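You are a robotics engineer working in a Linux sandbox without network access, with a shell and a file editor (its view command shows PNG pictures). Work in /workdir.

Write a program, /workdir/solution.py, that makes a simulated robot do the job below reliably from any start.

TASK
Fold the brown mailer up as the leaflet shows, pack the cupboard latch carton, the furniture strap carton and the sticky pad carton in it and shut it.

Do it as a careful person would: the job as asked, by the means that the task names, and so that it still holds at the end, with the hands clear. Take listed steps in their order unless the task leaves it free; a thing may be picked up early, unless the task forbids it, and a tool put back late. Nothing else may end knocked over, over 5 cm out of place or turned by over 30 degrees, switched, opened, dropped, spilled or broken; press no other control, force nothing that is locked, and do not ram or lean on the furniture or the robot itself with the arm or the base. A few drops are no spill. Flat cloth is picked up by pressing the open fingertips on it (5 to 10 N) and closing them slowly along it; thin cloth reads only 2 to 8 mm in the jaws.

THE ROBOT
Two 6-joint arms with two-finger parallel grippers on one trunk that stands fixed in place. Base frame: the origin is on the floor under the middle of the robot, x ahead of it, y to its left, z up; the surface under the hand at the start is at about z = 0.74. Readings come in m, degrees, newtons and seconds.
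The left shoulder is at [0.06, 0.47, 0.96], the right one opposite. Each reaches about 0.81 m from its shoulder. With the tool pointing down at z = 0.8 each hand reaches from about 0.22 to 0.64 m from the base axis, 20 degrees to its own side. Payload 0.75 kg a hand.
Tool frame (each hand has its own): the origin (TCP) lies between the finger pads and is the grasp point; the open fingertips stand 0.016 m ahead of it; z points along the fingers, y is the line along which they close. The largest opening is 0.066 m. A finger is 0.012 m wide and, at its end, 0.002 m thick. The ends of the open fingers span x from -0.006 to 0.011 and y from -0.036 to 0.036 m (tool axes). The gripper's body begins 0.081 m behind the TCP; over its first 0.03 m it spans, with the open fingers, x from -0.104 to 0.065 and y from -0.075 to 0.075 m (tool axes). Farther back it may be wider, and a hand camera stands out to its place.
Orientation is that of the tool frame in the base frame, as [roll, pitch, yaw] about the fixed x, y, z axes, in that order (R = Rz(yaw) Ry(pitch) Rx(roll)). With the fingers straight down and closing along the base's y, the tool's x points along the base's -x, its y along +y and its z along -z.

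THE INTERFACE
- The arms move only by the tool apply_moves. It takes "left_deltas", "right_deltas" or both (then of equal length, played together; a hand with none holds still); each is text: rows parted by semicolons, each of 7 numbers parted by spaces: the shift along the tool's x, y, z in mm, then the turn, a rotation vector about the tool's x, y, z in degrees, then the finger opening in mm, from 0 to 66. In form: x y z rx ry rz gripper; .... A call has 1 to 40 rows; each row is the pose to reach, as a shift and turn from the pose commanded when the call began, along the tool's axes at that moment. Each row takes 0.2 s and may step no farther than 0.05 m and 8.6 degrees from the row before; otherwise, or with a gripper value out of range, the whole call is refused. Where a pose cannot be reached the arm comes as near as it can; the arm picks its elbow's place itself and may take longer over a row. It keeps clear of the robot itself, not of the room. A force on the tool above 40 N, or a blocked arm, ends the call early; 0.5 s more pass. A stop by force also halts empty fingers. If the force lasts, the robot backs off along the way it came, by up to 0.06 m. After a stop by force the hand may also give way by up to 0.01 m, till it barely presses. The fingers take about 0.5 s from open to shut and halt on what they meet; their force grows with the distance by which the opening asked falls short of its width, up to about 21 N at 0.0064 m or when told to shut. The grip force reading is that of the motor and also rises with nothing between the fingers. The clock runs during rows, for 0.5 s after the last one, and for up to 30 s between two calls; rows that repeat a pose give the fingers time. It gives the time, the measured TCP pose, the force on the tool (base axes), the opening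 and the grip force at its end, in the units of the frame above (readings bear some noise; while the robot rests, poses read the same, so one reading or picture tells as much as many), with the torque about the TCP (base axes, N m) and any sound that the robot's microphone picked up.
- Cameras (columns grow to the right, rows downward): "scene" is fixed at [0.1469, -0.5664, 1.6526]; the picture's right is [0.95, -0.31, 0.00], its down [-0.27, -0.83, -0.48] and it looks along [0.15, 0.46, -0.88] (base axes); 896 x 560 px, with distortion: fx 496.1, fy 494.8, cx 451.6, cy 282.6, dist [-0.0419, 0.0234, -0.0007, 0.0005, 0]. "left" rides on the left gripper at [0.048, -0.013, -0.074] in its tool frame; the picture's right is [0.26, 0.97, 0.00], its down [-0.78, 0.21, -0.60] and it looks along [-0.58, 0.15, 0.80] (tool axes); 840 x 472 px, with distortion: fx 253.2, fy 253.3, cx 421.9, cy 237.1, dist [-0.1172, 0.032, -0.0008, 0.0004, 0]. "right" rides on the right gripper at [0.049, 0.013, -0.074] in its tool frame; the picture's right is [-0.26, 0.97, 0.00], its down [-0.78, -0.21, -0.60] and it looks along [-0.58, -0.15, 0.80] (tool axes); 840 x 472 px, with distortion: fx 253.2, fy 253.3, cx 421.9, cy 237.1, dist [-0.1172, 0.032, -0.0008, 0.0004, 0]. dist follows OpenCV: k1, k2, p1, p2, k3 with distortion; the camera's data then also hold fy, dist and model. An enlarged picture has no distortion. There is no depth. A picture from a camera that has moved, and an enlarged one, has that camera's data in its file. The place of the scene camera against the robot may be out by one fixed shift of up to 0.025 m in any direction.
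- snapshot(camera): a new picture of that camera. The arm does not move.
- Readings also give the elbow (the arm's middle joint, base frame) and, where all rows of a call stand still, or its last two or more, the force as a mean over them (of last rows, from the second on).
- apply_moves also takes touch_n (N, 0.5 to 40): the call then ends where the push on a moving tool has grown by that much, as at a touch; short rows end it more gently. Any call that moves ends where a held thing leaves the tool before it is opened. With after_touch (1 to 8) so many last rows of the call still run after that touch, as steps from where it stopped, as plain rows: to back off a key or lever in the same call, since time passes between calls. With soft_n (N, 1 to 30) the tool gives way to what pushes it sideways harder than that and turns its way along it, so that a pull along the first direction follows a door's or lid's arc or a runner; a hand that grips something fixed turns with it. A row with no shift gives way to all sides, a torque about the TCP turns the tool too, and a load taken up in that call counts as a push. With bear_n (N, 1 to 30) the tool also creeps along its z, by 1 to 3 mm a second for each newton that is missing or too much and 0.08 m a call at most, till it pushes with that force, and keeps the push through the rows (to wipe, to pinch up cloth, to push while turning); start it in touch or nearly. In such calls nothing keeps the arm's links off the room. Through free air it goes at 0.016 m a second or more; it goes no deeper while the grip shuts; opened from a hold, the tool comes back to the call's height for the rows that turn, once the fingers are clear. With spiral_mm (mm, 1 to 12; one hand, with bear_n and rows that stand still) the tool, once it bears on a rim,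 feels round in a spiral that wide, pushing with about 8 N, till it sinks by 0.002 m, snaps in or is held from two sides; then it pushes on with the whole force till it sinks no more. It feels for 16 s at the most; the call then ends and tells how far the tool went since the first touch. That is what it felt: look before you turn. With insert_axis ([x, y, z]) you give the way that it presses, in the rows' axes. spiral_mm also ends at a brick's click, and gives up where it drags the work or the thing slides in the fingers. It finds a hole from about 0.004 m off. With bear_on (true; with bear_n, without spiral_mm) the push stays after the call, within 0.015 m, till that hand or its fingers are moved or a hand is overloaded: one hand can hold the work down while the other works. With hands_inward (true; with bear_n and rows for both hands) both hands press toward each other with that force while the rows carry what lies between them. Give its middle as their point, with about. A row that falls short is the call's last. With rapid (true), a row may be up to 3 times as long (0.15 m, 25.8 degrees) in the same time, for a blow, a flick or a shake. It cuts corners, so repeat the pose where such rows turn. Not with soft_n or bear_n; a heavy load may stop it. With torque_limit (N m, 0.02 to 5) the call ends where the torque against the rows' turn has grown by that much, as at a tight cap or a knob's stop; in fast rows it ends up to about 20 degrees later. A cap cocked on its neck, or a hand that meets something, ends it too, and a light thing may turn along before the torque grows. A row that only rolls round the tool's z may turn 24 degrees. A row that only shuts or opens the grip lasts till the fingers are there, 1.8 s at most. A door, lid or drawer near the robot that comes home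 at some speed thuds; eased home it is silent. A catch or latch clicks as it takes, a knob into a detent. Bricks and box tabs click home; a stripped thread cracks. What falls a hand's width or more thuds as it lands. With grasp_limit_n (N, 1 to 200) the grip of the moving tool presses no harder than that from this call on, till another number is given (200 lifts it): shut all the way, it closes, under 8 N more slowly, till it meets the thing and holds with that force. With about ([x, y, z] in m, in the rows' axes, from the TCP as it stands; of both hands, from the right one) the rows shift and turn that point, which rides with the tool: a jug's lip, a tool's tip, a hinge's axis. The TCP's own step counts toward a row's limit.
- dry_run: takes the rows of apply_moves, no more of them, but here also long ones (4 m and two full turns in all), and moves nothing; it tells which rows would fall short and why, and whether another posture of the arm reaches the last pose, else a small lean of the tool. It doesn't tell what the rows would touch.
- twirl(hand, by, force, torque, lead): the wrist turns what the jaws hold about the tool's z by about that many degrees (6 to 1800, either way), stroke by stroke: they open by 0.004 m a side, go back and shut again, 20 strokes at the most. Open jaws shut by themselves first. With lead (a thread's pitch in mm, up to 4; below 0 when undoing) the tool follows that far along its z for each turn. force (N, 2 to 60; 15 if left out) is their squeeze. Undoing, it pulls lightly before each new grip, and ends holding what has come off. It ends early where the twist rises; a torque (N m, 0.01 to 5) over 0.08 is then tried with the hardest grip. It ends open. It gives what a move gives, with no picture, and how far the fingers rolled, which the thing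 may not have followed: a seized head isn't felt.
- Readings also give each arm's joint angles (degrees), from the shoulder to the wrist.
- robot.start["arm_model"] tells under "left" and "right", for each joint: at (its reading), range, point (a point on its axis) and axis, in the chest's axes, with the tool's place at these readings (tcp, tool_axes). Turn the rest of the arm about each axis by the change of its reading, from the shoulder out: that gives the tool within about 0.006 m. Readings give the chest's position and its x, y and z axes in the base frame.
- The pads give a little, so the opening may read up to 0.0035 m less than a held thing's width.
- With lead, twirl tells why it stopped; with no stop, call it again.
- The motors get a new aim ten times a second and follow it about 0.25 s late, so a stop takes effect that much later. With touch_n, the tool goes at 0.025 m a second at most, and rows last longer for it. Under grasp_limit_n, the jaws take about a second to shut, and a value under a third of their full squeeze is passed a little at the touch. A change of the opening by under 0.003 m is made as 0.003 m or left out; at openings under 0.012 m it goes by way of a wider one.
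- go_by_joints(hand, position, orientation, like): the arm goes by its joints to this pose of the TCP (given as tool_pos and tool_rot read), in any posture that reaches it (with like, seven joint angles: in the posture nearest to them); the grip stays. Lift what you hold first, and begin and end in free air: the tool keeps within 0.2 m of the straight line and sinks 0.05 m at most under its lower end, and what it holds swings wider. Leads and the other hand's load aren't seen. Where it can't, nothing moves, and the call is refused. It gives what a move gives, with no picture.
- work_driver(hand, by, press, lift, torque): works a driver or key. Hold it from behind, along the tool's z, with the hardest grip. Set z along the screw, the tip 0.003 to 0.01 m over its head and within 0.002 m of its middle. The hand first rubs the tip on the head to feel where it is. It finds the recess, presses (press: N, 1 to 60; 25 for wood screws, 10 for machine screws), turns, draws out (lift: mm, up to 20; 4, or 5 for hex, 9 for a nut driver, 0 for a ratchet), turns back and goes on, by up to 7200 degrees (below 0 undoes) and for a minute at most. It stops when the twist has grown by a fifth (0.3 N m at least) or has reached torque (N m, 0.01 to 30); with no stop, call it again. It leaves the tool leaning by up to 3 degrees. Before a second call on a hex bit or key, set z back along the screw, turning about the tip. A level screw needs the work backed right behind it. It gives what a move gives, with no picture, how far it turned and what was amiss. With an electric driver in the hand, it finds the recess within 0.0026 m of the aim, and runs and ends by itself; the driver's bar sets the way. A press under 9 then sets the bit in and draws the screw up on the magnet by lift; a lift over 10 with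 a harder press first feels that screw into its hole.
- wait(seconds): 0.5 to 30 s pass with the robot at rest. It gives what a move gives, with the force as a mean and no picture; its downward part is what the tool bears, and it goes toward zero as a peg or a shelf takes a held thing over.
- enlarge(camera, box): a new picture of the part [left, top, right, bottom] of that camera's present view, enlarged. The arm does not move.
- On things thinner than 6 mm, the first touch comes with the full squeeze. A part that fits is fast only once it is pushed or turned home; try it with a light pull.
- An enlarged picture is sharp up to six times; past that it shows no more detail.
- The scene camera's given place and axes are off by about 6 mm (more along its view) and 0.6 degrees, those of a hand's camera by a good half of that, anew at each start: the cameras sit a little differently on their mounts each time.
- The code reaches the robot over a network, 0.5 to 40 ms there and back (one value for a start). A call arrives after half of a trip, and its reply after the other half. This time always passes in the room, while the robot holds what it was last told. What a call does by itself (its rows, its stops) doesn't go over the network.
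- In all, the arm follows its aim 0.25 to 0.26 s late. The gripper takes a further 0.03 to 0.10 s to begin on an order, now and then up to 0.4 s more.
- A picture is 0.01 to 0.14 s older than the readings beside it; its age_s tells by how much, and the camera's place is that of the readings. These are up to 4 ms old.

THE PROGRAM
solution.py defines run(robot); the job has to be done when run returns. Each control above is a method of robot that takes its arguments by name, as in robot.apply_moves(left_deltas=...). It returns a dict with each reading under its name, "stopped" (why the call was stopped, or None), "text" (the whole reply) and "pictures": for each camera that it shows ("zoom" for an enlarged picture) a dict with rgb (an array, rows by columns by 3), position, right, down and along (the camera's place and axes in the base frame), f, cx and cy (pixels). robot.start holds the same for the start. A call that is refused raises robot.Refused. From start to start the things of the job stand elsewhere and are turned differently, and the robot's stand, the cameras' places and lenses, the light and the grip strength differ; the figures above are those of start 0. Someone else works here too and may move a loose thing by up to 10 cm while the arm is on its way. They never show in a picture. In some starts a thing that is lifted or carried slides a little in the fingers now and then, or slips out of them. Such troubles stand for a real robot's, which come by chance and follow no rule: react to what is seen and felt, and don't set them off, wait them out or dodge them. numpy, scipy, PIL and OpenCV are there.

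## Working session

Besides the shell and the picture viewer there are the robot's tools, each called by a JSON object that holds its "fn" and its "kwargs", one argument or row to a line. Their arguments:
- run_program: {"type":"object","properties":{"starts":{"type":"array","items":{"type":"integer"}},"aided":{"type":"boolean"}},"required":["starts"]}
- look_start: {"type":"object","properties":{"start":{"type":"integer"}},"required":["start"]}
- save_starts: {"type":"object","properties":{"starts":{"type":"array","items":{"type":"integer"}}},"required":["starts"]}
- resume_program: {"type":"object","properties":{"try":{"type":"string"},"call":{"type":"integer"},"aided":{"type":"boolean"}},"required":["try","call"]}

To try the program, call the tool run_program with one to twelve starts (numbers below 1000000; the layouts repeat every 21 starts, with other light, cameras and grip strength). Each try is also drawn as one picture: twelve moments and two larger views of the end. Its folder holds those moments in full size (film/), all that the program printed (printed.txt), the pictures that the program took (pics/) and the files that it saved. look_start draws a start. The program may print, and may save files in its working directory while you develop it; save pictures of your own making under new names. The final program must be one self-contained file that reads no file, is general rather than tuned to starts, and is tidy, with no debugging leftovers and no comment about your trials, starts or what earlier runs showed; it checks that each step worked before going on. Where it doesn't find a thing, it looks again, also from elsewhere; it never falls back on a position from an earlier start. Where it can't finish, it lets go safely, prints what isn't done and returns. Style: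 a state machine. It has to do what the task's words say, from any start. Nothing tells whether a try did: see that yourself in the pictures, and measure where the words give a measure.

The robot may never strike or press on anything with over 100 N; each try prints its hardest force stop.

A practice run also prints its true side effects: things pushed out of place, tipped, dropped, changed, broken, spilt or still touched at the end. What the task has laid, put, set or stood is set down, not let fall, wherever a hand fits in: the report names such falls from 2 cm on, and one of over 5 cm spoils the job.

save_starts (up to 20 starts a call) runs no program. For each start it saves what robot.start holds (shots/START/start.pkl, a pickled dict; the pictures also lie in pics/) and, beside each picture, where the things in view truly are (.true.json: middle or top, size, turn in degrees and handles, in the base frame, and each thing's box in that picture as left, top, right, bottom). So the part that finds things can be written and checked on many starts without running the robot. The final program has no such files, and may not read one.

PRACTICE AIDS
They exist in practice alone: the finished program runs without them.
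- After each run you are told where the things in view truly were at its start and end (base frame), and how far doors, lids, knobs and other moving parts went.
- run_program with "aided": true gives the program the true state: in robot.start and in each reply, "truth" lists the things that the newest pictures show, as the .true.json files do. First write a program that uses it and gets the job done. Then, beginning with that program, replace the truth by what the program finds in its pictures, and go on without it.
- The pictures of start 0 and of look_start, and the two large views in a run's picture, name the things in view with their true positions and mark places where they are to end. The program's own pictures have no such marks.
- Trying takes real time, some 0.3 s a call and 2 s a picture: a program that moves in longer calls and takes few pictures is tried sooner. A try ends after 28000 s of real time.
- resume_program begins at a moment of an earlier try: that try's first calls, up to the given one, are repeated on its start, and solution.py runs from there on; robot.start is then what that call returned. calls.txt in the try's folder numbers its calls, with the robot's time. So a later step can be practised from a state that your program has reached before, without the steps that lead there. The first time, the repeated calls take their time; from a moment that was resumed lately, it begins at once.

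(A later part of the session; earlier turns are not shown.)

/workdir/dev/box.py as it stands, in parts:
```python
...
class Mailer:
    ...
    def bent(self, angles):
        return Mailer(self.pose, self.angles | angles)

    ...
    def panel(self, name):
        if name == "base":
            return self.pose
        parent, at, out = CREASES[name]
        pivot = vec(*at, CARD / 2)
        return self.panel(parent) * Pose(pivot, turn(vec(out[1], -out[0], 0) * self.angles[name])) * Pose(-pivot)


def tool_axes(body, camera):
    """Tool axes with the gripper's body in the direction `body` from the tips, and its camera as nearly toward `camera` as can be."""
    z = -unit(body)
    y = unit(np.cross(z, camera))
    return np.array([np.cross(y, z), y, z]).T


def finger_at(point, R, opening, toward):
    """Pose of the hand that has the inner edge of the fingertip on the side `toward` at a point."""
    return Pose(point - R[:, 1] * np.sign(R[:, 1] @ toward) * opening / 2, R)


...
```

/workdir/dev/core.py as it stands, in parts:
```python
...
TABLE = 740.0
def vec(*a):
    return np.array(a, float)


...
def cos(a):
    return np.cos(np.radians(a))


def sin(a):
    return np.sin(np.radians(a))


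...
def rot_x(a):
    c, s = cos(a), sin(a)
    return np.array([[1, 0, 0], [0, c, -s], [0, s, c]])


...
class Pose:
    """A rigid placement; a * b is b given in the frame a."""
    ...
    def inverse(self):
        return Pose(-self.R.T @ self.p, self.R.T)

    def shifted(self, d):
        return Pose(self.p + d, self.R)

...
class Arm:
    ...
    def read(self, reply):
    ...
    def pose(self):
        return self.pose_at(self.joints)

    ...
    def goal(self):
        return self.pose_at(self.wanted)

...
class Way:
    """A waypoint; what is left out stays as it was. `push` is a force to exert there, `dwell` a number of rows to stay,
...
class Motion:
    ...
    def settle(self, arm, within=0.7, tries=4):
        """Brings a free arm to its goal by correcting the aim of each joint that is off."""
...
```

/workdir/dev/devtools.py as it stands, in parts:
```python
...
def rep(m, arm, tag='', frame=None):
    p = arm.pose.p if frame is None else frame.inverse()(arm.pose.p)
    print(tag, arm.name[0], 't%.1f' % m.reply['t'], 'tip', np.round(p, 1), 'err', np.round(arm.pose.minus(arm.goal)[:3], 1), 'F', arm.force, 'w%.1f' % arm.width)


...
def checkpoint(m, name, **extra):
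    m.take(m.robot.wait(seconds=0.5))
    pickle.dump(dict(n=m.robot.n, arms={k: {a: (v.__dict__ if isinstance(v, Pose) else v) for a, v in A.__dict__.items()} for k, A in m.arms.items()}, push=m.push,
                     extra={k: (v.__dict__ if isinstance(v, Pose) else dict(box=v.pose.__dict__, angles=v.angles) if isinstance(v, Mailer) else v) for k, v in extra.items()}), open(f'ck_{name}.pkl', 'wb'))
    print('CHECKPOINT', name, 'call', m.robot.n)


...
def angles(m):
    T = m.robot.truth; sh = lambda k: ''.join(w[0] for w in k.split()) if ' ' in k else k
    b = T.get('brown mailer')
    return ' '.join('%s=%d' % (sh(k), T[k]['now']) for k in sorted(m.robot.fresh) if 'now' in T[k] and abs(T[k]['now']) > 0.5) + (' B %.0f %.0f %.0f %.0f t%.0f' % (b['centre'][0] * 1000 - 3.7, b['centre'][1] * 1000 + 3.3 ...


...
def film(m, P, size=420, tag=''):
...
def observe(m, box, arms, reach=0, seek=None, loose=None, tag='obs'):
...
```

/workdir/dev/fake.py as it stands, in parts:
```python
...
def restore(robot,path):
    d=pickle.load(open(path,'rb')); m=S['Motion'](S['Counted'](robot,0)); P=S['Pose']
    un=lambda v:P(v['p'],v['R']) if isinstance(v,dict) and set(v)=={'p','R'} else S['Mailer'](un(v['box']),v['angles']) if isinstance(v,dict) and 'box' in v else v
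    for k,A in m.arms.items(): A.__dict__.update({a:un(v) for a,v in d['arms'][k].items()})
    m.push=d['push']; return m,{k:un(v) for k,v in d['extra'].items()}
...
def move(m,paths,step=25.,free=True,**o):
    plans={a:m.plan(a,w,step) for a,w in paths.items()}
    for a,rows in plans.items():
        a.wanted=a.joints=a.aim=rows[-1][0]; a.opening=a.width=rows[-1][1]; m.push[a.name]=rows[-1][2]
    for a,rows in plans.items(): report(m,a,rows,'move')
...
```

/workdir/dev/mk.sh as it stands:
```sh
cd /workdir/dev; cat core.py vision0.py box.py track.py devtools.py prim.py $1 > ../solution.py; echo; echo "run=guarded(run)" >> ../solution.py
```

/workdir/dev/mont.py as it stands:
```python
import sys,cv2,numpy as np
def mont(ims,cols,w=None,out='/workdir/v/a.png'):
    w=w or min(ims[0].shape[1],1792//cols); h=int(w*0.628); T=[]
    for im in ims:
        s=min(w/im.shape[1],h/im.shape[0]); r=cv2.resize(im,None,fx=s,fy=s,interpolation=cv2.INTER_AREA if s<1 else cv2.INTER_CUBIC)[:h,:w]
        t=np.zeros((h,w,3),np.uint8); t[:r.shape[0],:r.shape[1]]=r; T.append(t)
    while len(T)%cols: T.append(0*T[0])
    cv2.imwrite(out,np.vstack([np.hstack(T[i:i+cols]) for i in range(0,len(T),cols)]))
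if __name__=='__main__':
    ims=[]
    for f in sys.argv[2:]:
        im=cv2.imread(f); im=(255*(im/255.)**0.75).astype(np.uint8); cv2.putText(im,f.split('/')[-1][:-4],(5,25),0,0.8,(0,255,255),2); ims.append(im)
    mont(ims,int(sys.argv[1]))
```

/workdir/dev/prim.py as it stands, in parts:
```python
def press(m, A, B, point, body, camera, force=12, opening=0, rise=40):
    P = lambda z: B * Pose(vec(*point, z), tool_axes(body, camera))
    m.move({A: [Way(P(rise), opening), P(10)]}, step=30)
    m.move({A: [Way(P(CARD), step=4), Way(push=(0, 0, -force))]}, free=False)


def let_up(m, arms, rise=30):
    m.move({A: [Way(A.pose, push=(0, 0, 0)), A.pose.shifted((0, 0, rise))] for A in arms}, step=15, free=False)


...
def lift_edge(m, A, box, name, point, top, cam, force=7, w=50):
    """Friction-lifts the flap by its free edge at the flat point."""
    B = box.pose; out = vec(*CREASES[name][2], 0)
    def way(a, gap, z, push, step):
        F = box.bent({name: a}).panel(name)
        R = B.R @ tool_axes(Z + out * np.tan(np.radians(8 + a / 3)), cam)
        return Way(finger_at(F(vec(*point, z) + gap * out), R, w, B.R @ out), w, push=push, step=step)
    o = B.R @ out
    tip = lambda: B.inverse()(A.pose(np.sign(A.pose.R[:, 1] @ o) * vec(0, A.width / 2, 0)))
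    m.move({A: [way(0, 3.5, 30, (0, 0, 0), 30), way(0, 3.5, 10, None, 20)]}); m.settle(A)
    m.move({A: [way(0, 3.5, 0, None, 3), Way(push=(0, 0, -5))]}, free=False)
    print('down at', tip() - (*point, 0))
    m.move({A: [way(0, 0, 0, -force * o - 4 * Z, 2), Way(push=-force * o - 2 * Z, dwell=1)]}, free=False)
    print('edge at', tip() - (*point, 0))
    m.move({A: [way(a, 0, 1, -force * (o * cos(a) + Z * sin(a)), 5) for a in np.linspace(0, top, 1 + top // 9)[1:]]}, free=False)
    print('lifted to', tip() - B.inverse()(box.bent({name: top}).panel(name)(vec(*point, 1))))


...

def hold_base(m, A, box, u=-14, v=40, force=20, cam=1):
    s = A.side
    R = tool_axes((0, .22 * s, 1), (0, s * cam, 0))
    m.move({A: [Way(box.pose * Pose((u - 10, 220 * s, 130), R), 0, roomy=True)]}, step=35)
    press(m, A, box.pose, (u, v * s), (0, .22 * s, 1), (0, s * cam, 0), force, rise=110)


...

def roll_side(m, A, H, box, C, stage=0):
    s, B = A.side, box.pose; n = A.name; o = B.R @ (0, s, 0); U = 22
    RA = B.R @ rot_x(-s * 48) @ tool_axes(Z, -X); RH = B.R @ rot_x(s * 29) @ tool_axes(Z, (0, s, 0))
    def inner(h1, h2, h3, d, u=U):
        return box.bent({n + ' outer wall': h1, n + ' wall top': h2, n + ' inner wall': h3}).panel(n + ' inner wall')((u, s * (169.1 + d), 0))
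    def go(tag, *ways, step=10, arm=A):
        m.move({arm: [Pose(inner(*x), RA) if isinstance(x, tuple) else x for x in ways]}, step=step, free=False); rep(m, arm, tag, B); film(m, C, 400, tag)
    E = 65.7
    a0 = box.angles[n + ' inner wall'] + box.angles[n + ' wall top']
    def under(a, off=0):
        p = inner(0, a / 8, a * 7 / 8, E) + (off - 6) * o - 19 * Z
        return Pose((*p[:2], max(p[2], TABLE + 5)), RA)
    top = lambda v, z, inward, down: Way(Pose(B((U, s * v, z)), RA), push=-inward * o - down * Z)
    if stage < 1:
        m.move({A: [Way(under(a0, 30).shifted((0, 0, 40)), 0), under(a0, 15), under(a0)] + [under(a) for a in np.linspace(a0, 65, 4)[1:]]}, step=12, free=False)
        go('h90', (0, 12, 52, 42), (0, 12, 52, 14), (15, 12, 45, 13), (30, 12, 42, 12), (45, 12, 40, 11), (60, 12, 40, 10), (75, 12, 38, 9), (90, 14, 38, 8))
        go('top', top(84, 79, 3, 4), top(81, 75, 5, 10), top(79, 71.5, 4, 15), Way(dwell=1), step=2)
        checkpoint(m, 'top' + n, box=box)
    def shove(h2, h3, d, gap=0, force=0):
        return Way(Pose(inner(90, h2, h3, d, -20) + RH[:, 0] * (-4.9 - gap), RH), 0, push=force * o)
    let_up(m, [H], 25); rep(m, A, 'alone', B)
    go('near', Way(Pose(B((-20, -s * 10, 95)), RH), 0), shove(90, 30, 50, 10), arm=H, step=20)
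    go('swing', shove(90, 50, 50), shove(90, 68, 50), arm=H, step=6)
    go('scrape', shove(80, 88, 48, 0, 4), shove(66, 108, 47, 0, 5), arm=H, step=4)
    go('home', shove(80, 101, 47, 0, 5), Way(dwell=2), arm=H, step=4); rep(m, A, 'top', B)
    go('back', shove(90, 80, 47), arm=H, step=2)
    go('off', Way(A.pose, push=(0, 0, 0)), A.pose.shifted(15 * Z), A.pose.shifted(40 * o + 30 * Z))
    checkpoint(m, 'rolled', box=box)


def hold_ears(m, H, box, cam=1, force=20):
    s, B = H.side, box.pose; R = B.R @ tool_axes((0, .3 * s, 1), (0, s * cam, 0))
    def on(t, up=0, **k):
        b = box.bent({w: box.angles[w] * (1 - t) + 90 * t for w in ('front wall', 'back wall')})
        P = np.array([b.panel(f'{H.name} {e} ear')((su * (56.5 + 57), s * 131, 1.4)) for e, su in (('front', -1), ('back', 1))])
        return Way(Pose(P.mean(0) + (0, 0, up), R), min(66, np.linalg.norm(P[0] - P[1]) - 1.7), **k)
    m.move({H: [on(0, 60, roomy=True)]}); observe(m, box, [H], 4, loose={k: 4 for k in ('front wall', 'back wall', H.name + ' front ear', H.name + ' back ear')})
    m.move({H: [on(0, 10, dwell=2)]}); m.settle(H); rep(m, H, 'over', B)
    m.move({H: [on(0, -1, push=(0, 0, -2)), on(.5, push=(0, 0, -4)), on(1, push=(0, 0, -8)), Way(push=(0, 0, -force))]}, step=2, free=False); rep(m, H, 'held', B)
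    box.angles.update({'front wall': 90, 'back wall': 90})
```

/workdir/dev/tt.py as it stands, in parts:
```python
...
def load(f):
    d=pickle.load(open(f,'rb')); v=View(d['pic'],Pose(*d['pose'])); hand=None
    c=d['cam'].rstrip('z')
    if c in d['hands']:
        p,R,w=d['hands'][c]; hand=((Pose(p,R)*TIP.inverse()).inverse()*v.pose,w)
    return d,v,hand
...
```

```bash
cd /workdir/dev; python3 - <<'E'
s=open('prim.py').read()
a=s.index('def roll_side'); b=s.index('def hold_ears')
s=s[:a]+'''def raise_inner(m, A, box):
    s, B, n = A.side, box.pose, A.name
    m.move({A: [Way(B * Pose((-3, 215 * s, 60), tool_axes((0, .14 * s, 1), -X)), 40, roomy=True, dwell=2)]}); observe(m, box, [A], 6)
    lift_edge(m, A, box, n + ' inner wall', (-3, 234.8 * s), 75, (-1, 0, 0), force=6, w=40)
    m.move({A: [Way(A.pose, push=(0, 0, 0)), box.pose * Pose((-3, 240 * s, 85), tool_axes((0, .7 * s, 1), -X))]}, step=15, free=False)
    box.angles[n + ' inner wall'] = 30
    observe(m, box, [A], 0, seek={n + ' inner wall': 30}, loose={n + ' wall top': 4, n + ' outer wall': 3})


def roll_side(m, A, H, box, C):
    s, B = A.side, box.pose; n = A.name; o = B.R @ (0, s, 0)
    def at(h1, h2, h3, d, lean, w=0, force=0, f=-1):
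        b = box.bent({n + ' outer wall': h1, n + ' wall top': h2, n + ' inner wall': h3}); W = b.panel(n + ' inner wall')
        P = W((-3, s * (169.1 + d), 0)); R = B.R @ rot_x(-s * lean) @ tool_axes((-.27 * min(1, h1 / 45), 0, 1), -X)
        if w is None:
            O = b.panel(n + ' outer wall').inverse(); y = R[:, 1] * np.sign(R[:, 1] @ o)
            w = min(64, (-1.5 - O(P)[2]) / (O.R @ y)[2])
        return Way(finger_at(P, R, w, f * o), w, push=force * W.R[:, 2])
    def go(tag, *ways, step=10):
        m.move({A: [at(*x) if isinstance(x, tuple) else x for x in ways]}, step=step, free=False); rep(m, A, tag, B); print('   tips', B.inverse()(A.pose([(0, k * A.width / 2, 0) for k in (1, -1)]))[:, 1:].ravel().round(1)); film(m, C, 400, tag)
    a0 = box.angles[n + ' inner wall'] + box.angles[n + ' wall top']
    def under(a, off=0):
        w = at(0, a / 8, a * 7 / 8, 65.7, 45, f=0); w.pose = w.pose.shifted(B.R @ (0, s * (-5.8 + off), -19)); w.pose.p[2] = max(w.pose.p[2], TABLE + 5); return w
    m.move({A: [Way(under(a0, 30).pose.shifted((0, 0, 40)), 0), under(a0, 15), under(a0)] + [under(a) for a in np.linspace(a0, 65, 4)[1:]]}, step=12, free=False)
    go('h90', (0, 12, 52, 42, 47), (0, 12, 52, 13, 48), (15, 12, 45, 12, 48), (22, 12, 42, 11, 48), (35, 12, 42, 10, 46, 36), (50, 12, 40, 9, 42, 36), (65, 12, 38, 7, 36, 36), (80, 12, 38, 5, 30, 36), (90, 14, 38, 4, 25, 36, 2))
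    go('top', (90, 40, 38, 4, 22, 32, 5), (90, 70, 38, 4, 20, 28, 7), (90, 94, 38, 5, 18, 24, 8), step=3)
    go('d20', (90, 92, 50, 13, 16, None, 4), (90, 90, 60, 21, 10, 26, 2), step=3)
    R = B.R @ tool_axes((-.27, 0, 1), -X)
    fork = lambda v, z, w, **k: Way(Pose(B((-3, s * v, z)), R), w, **k)
    go('down', fork(80, 44, 36, push=(0, 0, 0)), fork(77, 30, 42), fork(77, 15, 42))
    go('shut', fork(82, 15, 28), fork(87, 15, 14), fork(89, 15, 0), Way(dwell=3), step=3)
    go('open', fork(88, 15, 22, dwell=2), fork(86, 15, 36), fork(86, 90, 36))
    RA = B.R @ rot_x(-s * 48) @ tool_axes(Z, -X)
    top = lambda v, z, down, **k: Way(Pose(B((-3, s * v, z)), RA), 0, push=- down * Z, **k)
    m.move({A: [Way(fork(100, 100, 0).pose, 0), top(90, 100, 0), top(79, 82, 0)]}, step=20)
    go('click', top(79, 71, 3), top(79, 68, 18, dwell=1), step=3)
    go('off', Way(A.pose, push=(0, 0, 0)), top(85, 100, 0), top(150, 120, 0))


'''+s[b:]
s=s.replace("way(0, 3.5, 30, (0, 0, 0), 30), way(0, 3.5, 10, None, 20)","way(0, 6, 30, (0, 0, 0), 30), way(0, 6, 10, None, 20)").replace("way(0, 3.5, 0, None, 3)","way(0, 6, 0, None, 3)")
s=s.replace('''def hold_base(m, A, box, u=-14, v=40, force=20, cam=1):
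    s = A.side
    R = tool_axes((0, .22 * s, 1), (0, s * cam, 0))
    m.move({A: [Way(box.pose * Pose((u - 10, 220 * s, 130), R), 0, roomy=True)]}, step=35)
    press(m, A, box.pose, (u, v * s), (0, .22 * s, 1), (0, s * cam, 0), force, rise=110)''','''def hold_base(m, A, box, u=-17, v=40, force=20, cam=1, lean=.22):
    s = A.side
    R = tool_axes((0, lean * s, 1), (0, s * cam, 0))
    m.move({A: [Way(box.pose * Pose((u - 30, 220 * s, 130), R), 0, roomy=True), box.pose * Pose((u - 10, v * s, 110), R)]}, step=35)
    press(m, A, box.pose, (u, v * s), (0, lean * s, 1), (0, s * cam, 0), force, rise=70)''')
open('prim.py','w').write(s)
E
cat > e12.py <<'E'
def run(robot):
    m,ex=restore(robot,'/workdir/runs/047_start2/ck_clicked.pkl'); L,R=m.arms['left'],m.arms['right']
    box=ex['box']; C=vec(400,40,780); box.pose=box.pose.shifted((0,3,0))
    box.angles.update({'right outer wall':90,'right wall top':92,'right inner wall':88,'front wall':87,'back wall':86})
    let_up(m,[L],30); m.move({L:[L.goal.shifted((-30,130,20))]})
    hold_base(m,R,box,v=40,cam=-1,lean=.25); film(m,C,400,'held')
    raise_inner(m,L,box)
    checkpoint(m,'raised',box=box)
    roll_side(m,L,R,box,C)
    box.angles.update({'left outer wall':90,'left wall top':92,'left inner wall':88})
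    checkpoint(m,'formed',box=box)
E
sh mk.sh e12.py; python3 fake.py
```

```text
  ! let_up 926 move l rail/llw=-1 rail/lid=3
  ! press 921 move r rail/rlw=3 rail/lid=3
  ! press 922 move r fing/rwt=1 fing/riw=0 rail/rlw=3 rail/lid=2 fing/rfe=2 rail/rwt=7 rail/riw=7 rail/fw=5 rail/bw=5
  ! roll_side 1057 move l fing/liw=0
  ! h90 1053 move l fing/liw=0
  ! down 1053 move l dummy/lid=-1 dummy/tf=-1 other=3 dummy/llw=-1
  ! shut 1053 move l dummy/llw=-1 dummy/lid=-1 dummy/tf=4 other=5 fing/lfe=-0
  ! open 1053 move l dummy/llw=-1 dummy/lid=-1 dummy/tf=-1 other=12
ok
```

```bash
cd /workdir/dev; sed -i 's/tool_axes((-.27 \* min(1, h1 \/ 45), 0, 1), -X)/tool_axes((-.36 * min(1, h1 \/ 45), 0, 1), -X)/; s/R = B.R @ tool_axes((-.27, 0, 1), -X)/R = B.R @ tool_axes((-.40, 0, 1), -X)/' prim.py; sed -i 's/v=40,cam=-1,lean=.25/v=38,cam=-1,lean=.2/' e12.py; sh mk.sh e12.py; python3 fake.py
```

```text
  ! let_up 926 move l rail/llw=-1 rail/lid=3
  ! press 921 move r rail/rlw=5 rail/lid=3
  ! press 922 move r rail/rlw=4 rail/lid=3 rail/fw=7 rail/bw=7
  ! roll_side 1057 move l fing/liw=0
  ! h90 1053 move l fing/liw=-0 q5=12
  ! top 1053 move l q5=14
  ! down 1053 move l other=1
  ! shut 1053 move l other=1 fing/lfe=-0
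  ! open 1053 move l other=5
ok
```

{"fn": "resume_program", "kwargs": {
  "try": "047_start2",
  "call": 361,
  "aided": true
}}

```text
start 2: the program ran to its end; ended at 517 s after 37 calls; force stops 0; side effects: mailer is still touched; mailer lid is still touched; picture: runs/048_start2/film.png
truly, at the start (base frame, m): brown mailer middle [0.323, -0.035, 0.741], turned -109.0 degrees; cupboard latch carton middle [0.394, 0.347, 0.748], turned -29.0 degrees; brown mailer inside top [0.327, -0.036, 0.743], turned -109.0 degrees; furniture strap carton middle [0.433, -0.279, 0.748], turned 149.0 degrees; sticky pad carton middle [0.417, -0.375, 0.748], turned 26.0 degrees; brown mailer left front ear middle [0.275, 0.103, 0.741], turned to -0.0 degrees (shut 90.0, open 0.0); brown mailer left outer wall middle [0.364, 0.087, 0.741], turned to -0.0 degrees (shut 90.0, open 0.0); brown mailer front wall middle [0.237, -0.006, 0.741], turned to 0.0 degrees (shut 90.0, open 0.0); brown mailer left wall top middle [0.376, 0.123, 0.741], turned to 0.0 degrees (shut 90.0, open 0.0); brown mailer left inner wall middle [0.388, 0.158, 0.741], turned to 0.0 degrees (shut 90.0, open 0.0); brown mailer right inner wall middle [0.258, -0.227, 0.741], turned to 0.0 degrees (shut 90.0, open 0.0); brown mailer right wall top middle [0.27, -0.192, 0.741], turned to 0.0 degrees (shut 90.0, open 0.0); brown mailer right back ear middle [0.371, -0.172, 0.741], turned to 0.0 degrees (shut 90.0, open 0.0); brown mailer right outer wall middle [0.282, -0.156, 0.741], turned to -0.0 degrees (shut 90.0, open 0.0); brown mailer left back ear middle [0.445, 0.046, 0.741], turned to 0.0 degrees (shut 90.0, open 0.0); brown mailer right lid wing middle [0.459, -0.194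, 0.741], turned to 0.0 degrees (shut 90.0, open 0.0)
truly, at the end (base frame, m): brown mailer middle [0.416, 0.014, 0.741], turned -96.0 degrees; cupboard latch carton middle [0.399, 0.37, 0.748], turned -11.0 degrees; brown mailer inside top [0.42, 0.013, 0.743], turned -96.0 degrees; furniture strap carton middle [0.455, -0.292, 0.748], turned 134.0 degrees; sticky pad carton middle [0.417, -0.375, 0.748], turned 26.0 degrees; brown mailer right inner wall middle [0.407, -0.072, 0.776], turned to 86.2 degrees (shut 90.0, open 0.0); brown mailer right front ear middle [0.375, -0.072, 0.775], turned to 89.5 degrees (shut 90.0, open 0.0); brown mailer right outer wall middle [0.406, -0.079, 0.776], turned to 89.6 degrees (shut 90.0, open 0.0); brown mailer front wall middle [0.36, 0.02, 0.776], turned to 89.2 degrees (shut 90.0, open 0.0); brown mailer right back ear middle [0.439, -0.079, 0.776], turned to 89.5 degrees (shut 90.0, open 0.0); brown mailer right wall top middle [0.406, -0.076, 0.81], turned to 93.2 degrees (shut 90.0, open 0.0); brown mailer back wall middle [0.474, 0.008, 0.776], turned to 87.7 degrees (shut 90.0, open 0.0); brown mailer left lid wing middle [0.491, 0.114, 0.865], turned to -1.4 degrees (shut 90.0, open 0.0); brown mailer left wall top middle [0.426, 0.104, 0.81], turned to 93.7 degrees (shut 90.0, open 0.0); brown mailer left outer wall middle [0.426, 0.107, 0.776], turned to 89.6 degrees (shut 90.0, open 0.0); brown mailer left front ear middle [0.394, 0.107, 0.775], turned to 89.5 degrees (shut 90.0, open 0.0)
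truly, parts that move: brown mailer left front ear turns from 90 (shut) to 0 (open) degrees: -0 at the start, -0 to 101.2 on the way, 89.5 at the end; brown mailer left outer wall turns from 90 (shut) to 0 (open) degrees: -0 at the start, -0 to 90.6 on the way, 89.6 at the end; brown mailer front wall turns from 90 (shut) to 0 (open) degrees: 0 at the start, 0 to 89.2 on the way, 89.2 at the end; brown mailer left wall top turns from 90 (shut) to 0 (open) degrees: 0 at the start, -0.1 to 98.6 on the way, 93.7 at the end; brown mailer left inner wall turns from 90 (shut) to 0 (open) degrees: 0 at the start, 0 to 106.8 on the way, 85.5 at the end; brown mailer right inner wall turns from 90 (shut) to 0 (open) degrees: 0 at the start, 0 to 102.2 on the way, 86.2 at the end; brown mailer right wall top turns from 90 (shut) to 0 (open) degrees: 0 at the start, 0 to 94.8 on the way, 93.2 at the end; brown mailer right back ear turns from 90 (shut) to 0 (open) degrees: 0 at the start, 0 to 90.1 on the way, 89.5 at the end
  [1 held] bw=87 fw=88 lfe=90 lid=-1 rbe=89 rfe=89 riw=86 row=89 rwt=93 B 409 20 0 -3 t0
  <2 obs> [408.2  22. ] -3.7  85/119 | bw=87 fw=88 lfe=90 rbe=89 rfe=89 riw=86 row=89 rwt=93 B 409 20 0 -3 t0
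down at [ 1.32  4.21 -0.06]
edge at [ 0.94 -1.35  0.24]
lifted to [-4.58  1.44 -7.13]
  <3 obs> [407.5  22.3] -4.0 liw=2~3.3 lwt=-4~3.2 low=6~0.8 190/346 | bw=87 fw=88 lfe=90 lid=-1 rbe=89 rfe=89 riw=86 row=89 rwt=93 B 409 20 0 -3 t0
CHECKPOINT raised call 379
h90 l t494.8 tip [ -0.1 108.   72.5] err [ 3.1  2.  -0.3] F [-3.3  5.6  3.2] w35.7
   tips [124.2  65.   91.8  80.1]
  [4 h90] fw=88 lbe=90 lfe=90 liw=9 low=90 lwt=10 rbe=89 rfe=89 riw=86 row=89 rwt=93 B 410 19 0 -4 t0
top l t496.6 tip [  3.5 101.3  73.2] err [7.  7.5 9.4] F [-17.5  13.9  27.3] w25.1
   tips [113.3  69.4  89.4  76.9]
  [5 top] fw=88 lbe=96 lfe=95 liw=8 low=90 lwt=19 rbe=89 rfe=89 riw=86 row=89 rwt=93 B 411 18 0 -5 t0
d20 l t498.9 tip [13.2 92.9 68.8] err [16.6  4.1 18.2] F [-7.4  9.8 22.8] w26.0
   tips [105.7  66.4  80.2  71.2]
  [6 d20] fw=88 lbe=99 lfe=99 liw=7 low=90 lwt=97 rbe=89 rfe=89 riw=86 row=89 rwt=93 B 412 17 0 -5 t0
down l t501.2 tip [-0.2 72.6 17.1] err [ 2.5 -4.5  2.1] F [-1.5  1.   3.1] w42.5
   tips [93.9 17.  51.4 17.2]
  [7 down] fw=88 lbe=92 lfe=92 liw=52 low=89 lwt=98 rbe=89 rfe=89 riw=86 row=89 rwt=93 B 412 17 0 -5 t0
shut l t503.6 tip [ 0.5 85.8 18.3] err [ 3.2 -3.4  3.3] F [ 3.9 -5.  -5.6] w8.4
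   tips [90.  18.3 81.6 18.3]
  [8 shut] fw=88 lbe=89 lfe=89 liw=106 low=89 lwt=73 rbe=89 rfe=89 riw=86 row=89 rwt=93 B 412 17 0 -5 t0
open l t506.6 tip [ 0.4 88.7 89.2] err [ 3.6  2.4 -0.8] F [ 0.6 -1.2 -3.5] w35.7
   tips [106.5  89.4  70.8  88.9]
  [9 open] fw=88 lfe=89 liw=99 llw=-1 low=89 lwt=79 rbe=89 rfe=89 riw=86 row=89 rwt=93 B 412 17 0 -5 t0
TEXT heard: click, click
click l t511.9 tip [-0.6 77.6 68.8] err [ 2.3 -1.6  0.8] F [ 1.7 -2.4 24.6] w0.0
   tips [77.6 68.8 77.6 68.8]
  [10 click] fw=89 lbe=89 lfe=89 liw=85 low=89 lwt=94 rbe=89 rfe=89 riw=86 row=89 rwt=93 B 412 17 0 -5 t0
off l t515.9 tip [ -3.7 149.1 120. ] err [-0.7 -0.9  0. ] F [ 4.8 -1.9 -1.9] w0.0
   tips [149.1 120.  149.1 120. ]
  [11 off] bw=87 fw=89 lfe=89 llw=-1 low=89 lwt=93 rbe=89 rfe=89 riw=86 row=89 rwt=93 B 412 17 0 -5 t0
CHECKPOINT formed call 398
```

```bash
cd /workdir/runs; grep -h -A1 -E "down at|lifted to" 02[3-9]*/printed.txt 03[0-4]*/printed.txt | grep -E "down at|edge at|lifted to|obs" | cut -c1-130 | head -50; cat ../dev/sv.py; ls 048_start2/pics | head; cd 048_start2; python3 - <<'E'
import pickle,cv2,numpy as np
for k in (2,3):
    d=pickle.load(open('pic%03d.pkl'%k,'rb')); cv2.imwrite('/workdir/v/p%d.png'%k,d['pic']['rgb'][:,:,::-1])
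E
python3 /workdir/dev/mont.py 2 /workdir/v/p2.png /workdir/v/p3.png
```

```text
lifted to [-106.08  120.45   38.53] expected [-101.    123.41   40.59]
down at [ 1.96  0.76 -0.21]
edge at [ 1.61 -0.49 -0.16]
lifted to [-3.38 -1.18 -3.04]
down at [-3.38 -6.48 -0.71]
edge at [-2.8   0.86 -0.63]
lifted to [-2.1  -3.34 -3.61]
down at [ 0.5  -3.88 -0.59]
edge at [ 0.3   0.87 -0.68]
lifted to [ 0.93 -3.58 -1.06]
  <4 obs> [404.2  14. ] -1.9 riw=32~0.5 164/225 | bw=78 fw=74 lbe=90 lfe=90 lid=0 rbe=90 rfe=90 riw=28 rwt=2 B 404 16 0 -1 t0
down at [ 3.4  -0.42  1.99]
edge at [ 2.1  -0.47 -0.07]
lifted to [-5.03 -2.98 -1.96]
import sys,pickle
exec(open('/workdir/dev/core.py').read()); np.set_printoptions(precision=1, suppress=True, linewidth=170)
S=pickle.load(open('/workdir/runs/%s/servo.pkl'%sys.argv[1],'rb'))
for s in S:
    if float(sys.argv[2])<=s['t']<=float(sys.argv[3]):
        P=(forward(s['side'],s['q'])[0]*TIP).p; W=(forward(s['side'],s['wanted'])[0]*TIP).p
        print('%.1f'%s['t'],'LR'[s['side']<0],P,'err',P-W,'F',s['F'],'push',s['push'],'q',np.round(s['q']).astype(int),s['stopped'] or '')
428_scene.json
428_scene.png
429_zoom.json
429_zoom.png
431_left.json
431_left.png
439_left.json
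439_left.png
444_zoom.json
444_zoom.png
```

View /workdir/v/a.png

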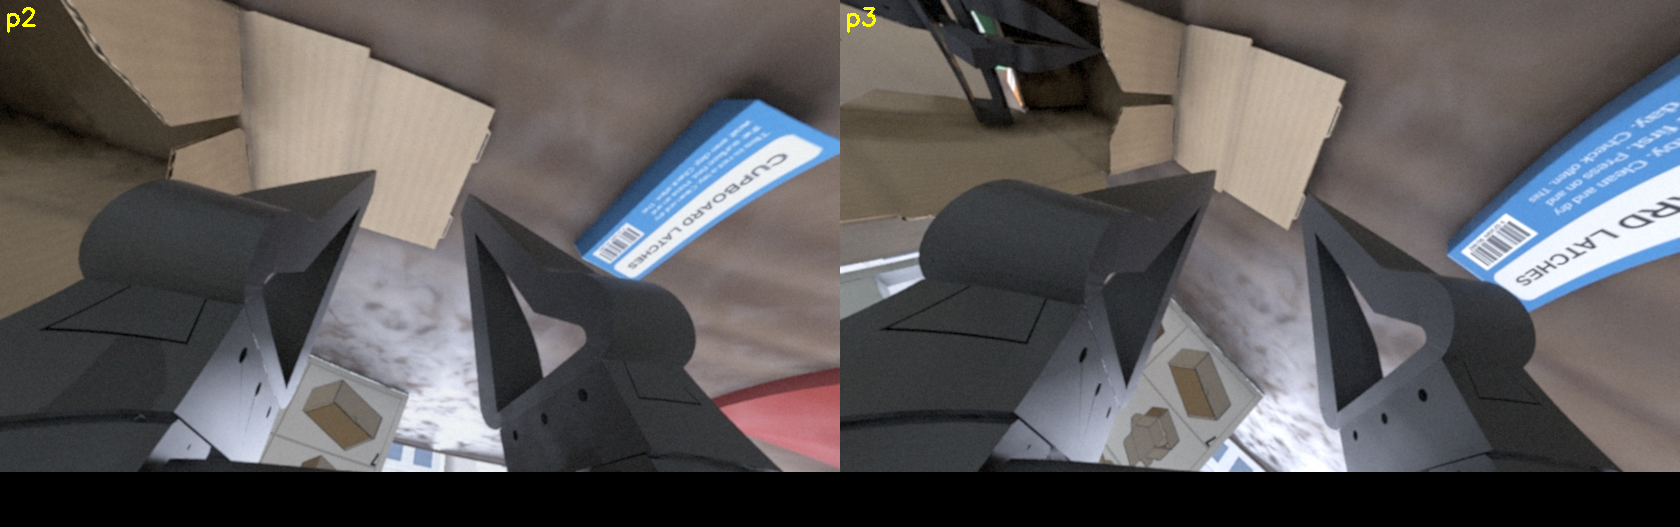

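```bash
cd /workdir/dev; python3 - <<'E'
s=open('prim.py').read()
a=s.index('def roll_side'); b=s.index('def hold_ears')
s=s[:a]+'''def roll_side(m, A, H, box, C):
    s, B = A.side, box.pose; n = A.name; o = B.R @ (0, s, 0)
    def axes(lean, front=0):
        return B.R @ rot_x(-s * lean) @ tool_axes((-front, 0, 1), -X)
    def pusher(h1, d, w=0):
        W = box.bent({n + ' outer wall': h1, n + ' wall top': 10, n + ' inner wall': 25}).panel(n + ' inner wall')
        return Way(finger_at(W((-3, s * (169.1 + d), 0)), axes(48), w, -o), w)
    def fork(v, z, w, lean, inward=0, down=0, **k):
        return Way(finger_at(B((-3, s * v, z)), axes(lean, .4 * (1 - lean / 48)), w, o), w, push=-inward * o - down * Z, **k)
    def go(tag, *ways, step=10):
        m.move({A: ways}, step=step, free=False); rep(m, A, tag, B); print('   tips', B.inverse()(A.pose([(0, k * A.width / 2, 0) for k in (1, -1)]))[:, 1:].ravel().round(1)); film(m, C, 400, tag)
    edge = B.inverse()(box.panel(n + ' inner wall')((0, s * 234.8, 0))); v, z = s * edge[1], edge[2]; low = max(4, z - 19)
    go('under', fork(v + 28, low + 40, 0, 45), fork(v + 12, low, 0, 45), fork(v - 6, low, 0, 45), fork(min(v - 10, 207), 33, 0, 45), fork(192, 40, 0, 47), step=12)
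    go('h90', pusher(0, 14), *[pusher(h, 14 - h / 15, 24 * (h > 20)) for h in (15, 30, 45, 60, 75, 90)])
    go('in', fork(94.8, 64, 24, 48, 7, dwell=1), step=4)
    go('top', fork(94.8, 56, 24, 48, 6, 8), fork(94.8, 45, 24, 48, 4, 14, dwell=1), step=3)
    go('down', fork(95.5, 45, 36, 25), fork(97, 32, 42, 0), fork(97, 15, 42, 0), step=6)
    go('shut', fork(95.5, 15, 28, 0), fork(94.5, 15, 14, 0), fork(90, 15, 0, 0, dwell=3), step=3)
    go('open', fork(99, 15, 22, 0, dwell=2), fork(104, 15, 36, 0), fork(104, 90, 36, 0))
    m.move({A: [fork(100, 100, 0, 0), fork(90, 100, 0, 48), fork(79, 82, 0, 48)]}, step=20)
    go('click', fork(79, 71, 0, 48, 0, 3), fork(79, 68, 0, 48, 0, 18, dwell=1), step=3)
    go('off', Way(A.pose, push=(0, 0, 0)), fork(85, 100, 0, 48), fork(150, 120, 0, 48))


'''+s[b:]
s=s.replace('''    m.move({A: [way(a, 0, 1, -force * (o * cos(a) + Z * sin(a)), 5) for a in np.linspace(0, top, 1 + top // 9)[1:]]}, free=False)
''','''    for a in np.linspace(0, top, 1 + top // 9)[1:]:
        m.move({A: [way(a, 0, 1, -force * (o * cos(a) + Z * sin(a)), 5)]}, free=False)
        if globals().get('FILM'): print('a', a, tip() - B.inverse()(box.bent({name: a}).panel(name)(vec(*point, 1))), A.force); film(m, B(vec(*point, 20)), 200, 'lift')
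''')
open('prim.py','w').write(s)
E
cat > e12.py <<'E'
FILM=True
def run(robot):
    m,ex=restore(robot,'/workdir/runs/047_start2/ck_clicked.pkl'); L,R=m.arms['left'],m.arms['right']
    box=ex['box']; C=vec(400,40,780); box.pose=box.pose.shifted((0,3,0))
    box.angles.update({'right outer wall':90,'right wall top':92,'right inner wall':88,'front wall':87,'back wall':86})
    let_up(m,[L],30); m.move({L:[L.goal.shifted((-30,130,20))]})
    hold_base(m,R,box,v=38,cam=-1,lean=.2)
    checkpoint(m,'held',box=box)
    raise_inner(m,L,box)
    checkpoint(m,'raised',box=box)
    roll_side(m,L,R,box,C)
    box.angles.update({'left outer wall':90,'left wall top':92,'left inner wall':88})
    checkpoint(m,'formed',box=box)
E
sh mk.sh e12.py; python3 fake.py
```

```text
  ! let_up 926 move l rail/llw=-1 rail/lid=3
  ! press 921 move r rail/rlw=5 rail/lid=3
  ! press 922 move r rail/rlw=4 rail/lid=3 rail/fw=7 rail/bw=7
  ! under 1055 move l fing/liw=-1
  ! h90 1055 move l fing/liw=-1
  ! down 1055 move l dummy/lid=6 dummy/tf=5 other=1
  ! shut 1055 move l other=1 fing/lfe=-0
  ! open 1055 move l other=5
ok
```

{"fn": "resume_program", "kwargs": {
  "try": "047_start2",
  "call": 361,
  "aided": true
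}}

```text
start 2: the program ran to its end; ended at 493 s after 33 calls; force stops 1, the hardest at 40 N; side effects: mailer is still touched; pack latches is still touched; picture: runs/049_start2/film.png
truly, at the start (base frame, m): brown mailer middle [0.323, -0.035, 0.741], turned -109.0 degrees; cupboard latch carton middle [0.394, 0.347, 0.748], turned -29.0 degrees; brown mailer inside top [0.327, -0.036, 0.743], turned -109.0 degrees; furniture strap carton middle [0.433, -0.279, 0.748], turned 149.0 degrees; sticky pad carton middle [0.417, -0.375, 0.748], turned 26.0 degrees; brown mailer left front ear middle [0.275, 0.103, 0.741], turned to -0.0 degrees (shut 90.0, open 0.0); brown mailer left outer wall middle [0.364, 0.087, 0.741], turned to -0.0 degrees (shut 90.0, open 0.0); brown mailer front wall middle [0.237, -0.006, 0.741], turned to 0.0 degrees (shut 90.0, open 0.0); brown mailer left wall top middle [0.376, 0.123, 0.741], turned to 0.0 degrees (shut 90.0, open 0.0); brown mailer left inner wall middle [0.388, 0.158, 0.741], turned to 0.0 degrees (shut 90.0, open 0.0); brown mailer right inner wall middle [0.258, -0.227, 0.741], turned to 0.0 degrees (shut 90.0, open 0.0); brown mailer right wall top middle [0.27, -0.192, 0.741], turned to 0.0 degrees (shut 90.0, open 0.0); brown mailer right back ear middle [0.371, -0.172, 0.741], turned to 0.0 degrees (shut 90.0, open 0.0); brown mailer right outer wall middle [0.282, -0.156, 0.741], turned to -0.0 degrees (shut 90.0, open 0.0); brown mailer left back ear middle [0.445, 0.046, 0.741], turned to 0.0 degrees (shut 90.0, open 0.0); brown mailer right lid wing middle [0.459, -0.194, 0.741], turned to 0.0 degrees (shut 90.0, open 0.0)
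truly, at the end (base frame, m): brown mailer middle [0.412, 0.017, 0.741], turned -94.0 degrees; cupboard latch carton middle [0.4, 0.377, 0.748], turned -11.0 degrees; brown mailer inside top [0.416, 0.016, 0.743], turned -94.0 degrees; furniture strap carton middle [0.455, -0.292, 0.748], turned 134.0 degrees; sticky pad carton middle [0.417, -0.375, 0.748], turned 26.0 degrees; brown mailer right inner wall middle [0.405, -0.069, 0.776], turned to 86.1 degrees (shut 90.0, open 0.0); brown mailer right front ear middle [0.373, -0.071, 0.775], turned to 89.5 degrees (shut 90.0, open 0.0); brown mailer right outer wall middle [0.405, -0.077, 0.776], turned to 89.6 degrees (shut 90.0, open 0.0); brown mailer left inner wall middle [0.428, 0.219, 0.752], turned to 0.1 degrees (shut 90.0, open 0.0); brown mailer front wall middle [0.355, 0.021, 0.776], turned to 88.2 degrees (shut 90.0, open 0.0); brown mailer right back ear middle [0.438, -0.076, 0.776], turned to 89.5 degrees (shut 90.0, open 0.0); brown mailer right wall top middle [0.405, -0.073, 0.81], turned to 93.3 degrees (shut 90.0, open 0.0); brown mailer back wall middle [0.47, 0.012, 0.776], turned to 87.9 degrees (shut 90.0, open 0.0); brown mailer left wall top middle [0.425, 0.182, 0.748], turned to -0.1 degrees (shut 90.0, open 0.0); brown mailer left outer wall middle [0.422, 0.144, 0.745], turned to 5.4 degrees (shut 90.0, open 0.0); brown mailer left front ear middle [0.387, 0.109, 0.775], turned to 90.3 degrees (shut 90.0, open 0.0)
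truly, parts that move: brown mailer left front ear turns from 90 (shut) to 0 (open) degrees: -0 at the start, -0 to 101.2 on the way, 90.3 at the end; brown mailer left outer wall turns from 90 (shut) to 0 (open) degrees: -0 at the start, -0 to 25.1 on the way, 5.4 at the end; brown mailer front wall turns from 90 (shut) to 0 (open) degrees: 0 at the start, 0 to 88.8 on the way, 88.2 at the end; brown mailer left wall top turns from 90 (shut) to 0 (open) degrees: 0 at the start, -0.1 to 12.8 on the way, -0.1 at the end; brown mailer left inner wall turns from 90 (shut) to 0 (open) degrees: 0 at the start, 0 to 12.8 on the way, 0.1 at the end; brown mailer right inner wall turns from 90 (shut) to 0 (open) degrees: 0 at the start, 0 to 86.1 on the way, 86.1 at the end; brown mailer right wall top turns from 90 (shut) to 0 (open) degrees: 0 at the start, 0 to 93.3 on the way, 93.3 at the end; brown mailer right back ear turns from 90 (shut) to 0 (open) degrees: 0 at the start, 0 to 89.5 on the way, 89.5 at the end
CHECKPOINT held call 367
  <1 obs> [407.9  21.6] -3.9  88/120 | bw=87 fw=88 lfe=90 rbe=89 rfe=89 riw=86 row=89 rwt=93 B 408 20 0 -3 t0
down at [0.51 4.19 0.02]
edge at [-0.23 -0.82  0.28]
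a 9.375 [-0.31 -0.65 -0.69] [ 6.5  3.9 -2.9]
  [2 lift] bw=87 fw=88 lbe=90 lfe=90 liw=1 low=2 lwt=2 rbe=89 riw=86 row=89 rwt=93 B 408 20 0 -3 t0
a 18.75 [-0.42  0.46 -1.11] [ 7.1  4.4 -2.7]
  [3 lift] bw=87 fw=88 lbe=90 lfe=90 liw=6 low=2 lwt=6 rbe=89 riw=86 row=89 rwt=93 B 408 20 0 -3 t0
a 28.125 [-0.59  0.4  -1.58] [ 5.6  3.1 -2. ]
  [4 lift] bw=87 fw=88 lbe=90 lfe=90 liw=12 lwt=12 rbe=89 riw=86 row=89 rwt=93 B 408 20 0 -3 t0
a 37.5 [-4.21 -4.41 -3.55] [ 5.9 -0.2 -3.7]
  [5 lift] bw=87 fw=88 lbe=90 lfe=90 liw=9 low=11 lwt=10 rbe=89 riw=86 row=89 rwt=93 B 408 20 0 -3 t0
a 46.875 [-6.61 -4.48 -3.42] [ 4.7 -0.9 -2.4]
  [6 lift] bw=87 fw=88 lbe=90 lfe=90 liw=10 low=15 lwt=11 rbe=89 riw=86 row=89 rwt=93 B 408 20 0 -3 t0
a 56.25 [-6.43 -2.89 -4.46] [ 5.1 -0.5 -2.7]
  [7 lift] bw=87 fw=88 lbe=90 lfe=90 liw=11 low=18 lwt=12 rbe=89 riw=86 row=89 rwt=93 B 408 20 0 -3 t0
a 65.625 [-5.93  0.24 -6.06] [ 3.8  0.9 -2.6]
  [8 lift] bw=87 fw=88 lbe=90 lfe=90 liw=11 low=21 lwt=11 rbe=89 riw=86 row=89 rwt=93 B 408 20 0 -3 t0
a 75.0 [-5.82  1.47 -6.71] [0.8 1.5 1.7]
  [9 lift] bw=87 fw=88 lbe=90 lfe=90 liw=10 low=25 lwt=11 rbe=89 riw=86 row=89 rwt=93 B 408 20 0 -3 t0
lifted to [-5.82  1.47 -6.71]
  <10 obs> [406.6  21.7] -4.2 liw=2~3.3 lwt=-4~3.3 low=6~0.9 194/350 | bw=87 fw=88 lfe=90 lid=-1 rbe=89 rfe=89 riw=86 row=89 rwt=93 B 408 20 0 -3 t0
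CHECKPOINT raised call 393
TEXT stops so far: 1, the hardest at 40 N
TEXT stopped in row 10 (left hand): the force on the tool passed its limit at 40 N (the readings are from after the
FAILED Trouble a move ended early: stopped in row 10 (left hand): the force on the tool passed its limit at 40 N (the readings are from after the stop); the commanded pose is now the measured one [('run', 1089), ('roll_side', 1057), ('go', 1055), ('move', 306), ('send', 875), ('send', 290)] roll_side(m,L,R,box,C)
```

```bash
cd /workdir/dev; python3 - <<'E'
s=open('prim.py').read()
a=s.index('def raise_inner'); b=s.index('def roll_side')
s=s[:a]+'''def raise_inner(m, A, box):
    s, B, n = A.side, box.pose, A.name
    m.move({A: [Way(B * Pose((-3, 215 * s, 60), tool_axes((0, .14 * s, 1), -X)), 40, roomy=True, dwell=2)]}); observe(m, box, [A], 6)
    B = box.pose; o = B.R @ (0, s, 0)
    def way(a, r, lean, inward=0, down=0, z=0, **k):
        P = box.bent({n + ' outer wall': a}).panel(n + ' outer wall')((-3, s * (93.4 + r), z))
        return Way(finger_at(P, B.R @ rot_x(-s * lean) @ tool_axes(Z, -X), 40, o), 40, push=-inward * o - down * Z, **k)
    def go(tag, *ways, step=10):
        m.move({A: ways}, step=step, free=False); print(tag, B.inverse()(A.pose(np.sign(A.pose.R[:, 1] @ o) * vec(0, A.width / 2, 0))), A.force); film(m, B(vec(0, 180 * s, 20)), 250, tag)
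    m.move({A: [way(0, 147, 8, z=30), way(0, 147, 8, z=10)]}); m.settle(A)
    go('down', way(0, 147, 8, step=3), way(0, 147, 8, 0, 5))
    go('edge', way(0, 141.4, 8, 6, 4, step=2), way(0, 141.4, 8, 6, 2, dwell=1))
    go('up', way(4, 141, 12, 6, z=1), way(8, 140, 20, 5, z=1), way(13, 137, 28, 3), step=4)
    go('arc', *[way(a, 130, 30, 1, z=-4) for a in (20, 32, 44, 56)], step=10)
    m.move({A: [way(45, 135, 30, z=-10), way(35, 175, 30, z=-10), B * Pose((-3, 250 * s, 95), tool_axes((0, .7 * s, 1), -X))]}, step=15, free=False)
    box.angles[n + ' outer wall'] = 22
    observe(m, box, [A], 0, seek={n + ' outer wall': 24}, loose={n + ' wall top': 2, n + ' inner wall': 6})


'''+s[b:]
a=s.index("    edge = B.inverse()(box.panel(n + ' inner wall')"); b=s.index("    go('in', fork")
s=s[:a]+'''    edge = B.inverse()(box.panel(n + ' inner wall')((0, s * 234.8, 0))); v, z = s * edge[1], edge[2]
    go('under', fork(v + 28, z + 25, 0, 48), fork(v + 12, z - 19, 0, 48), fork(v - 8, z - 19, 0, 48), fork(190, 55, 0, 48), fork(160, 62, 0, 48), step=12)
    go('h90', *[pusher(h, 14 - h / 15, 24) for h in (55, 67, 79, 90)])
'''+s[b:]
open('prim.py','w').write(s)
E
cat > e12.py <<'E'
def run(robot):
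    m,ex=restore(robot,'/workdir/runs/049_start2/ck_held.pkl'); L,R=m.arms['left'],m.arms['right']
    box=ex['box']; C=vec(400,40,780)
    raise_inner(m,L,box)
    checkpoint(m,'raised',box=box)
    roll_side(m,L,R,box,C)
    box.angles.update({'left outer wall':90,'left wall top':92,'left inner wall':88})
    checkpoint(m,'formed',box=box)
E
sh mk.sh e12.py; python3 fake.py
```

```text
  ! under 1065 move l fing/liw=-1
  ! down 1065 move l dummy/lid=6 dummy/tf=5 other=1
  ! shut 1065 move l other=1 fing/lfe=-0
  ! open 1065 move l other=5
ok
```

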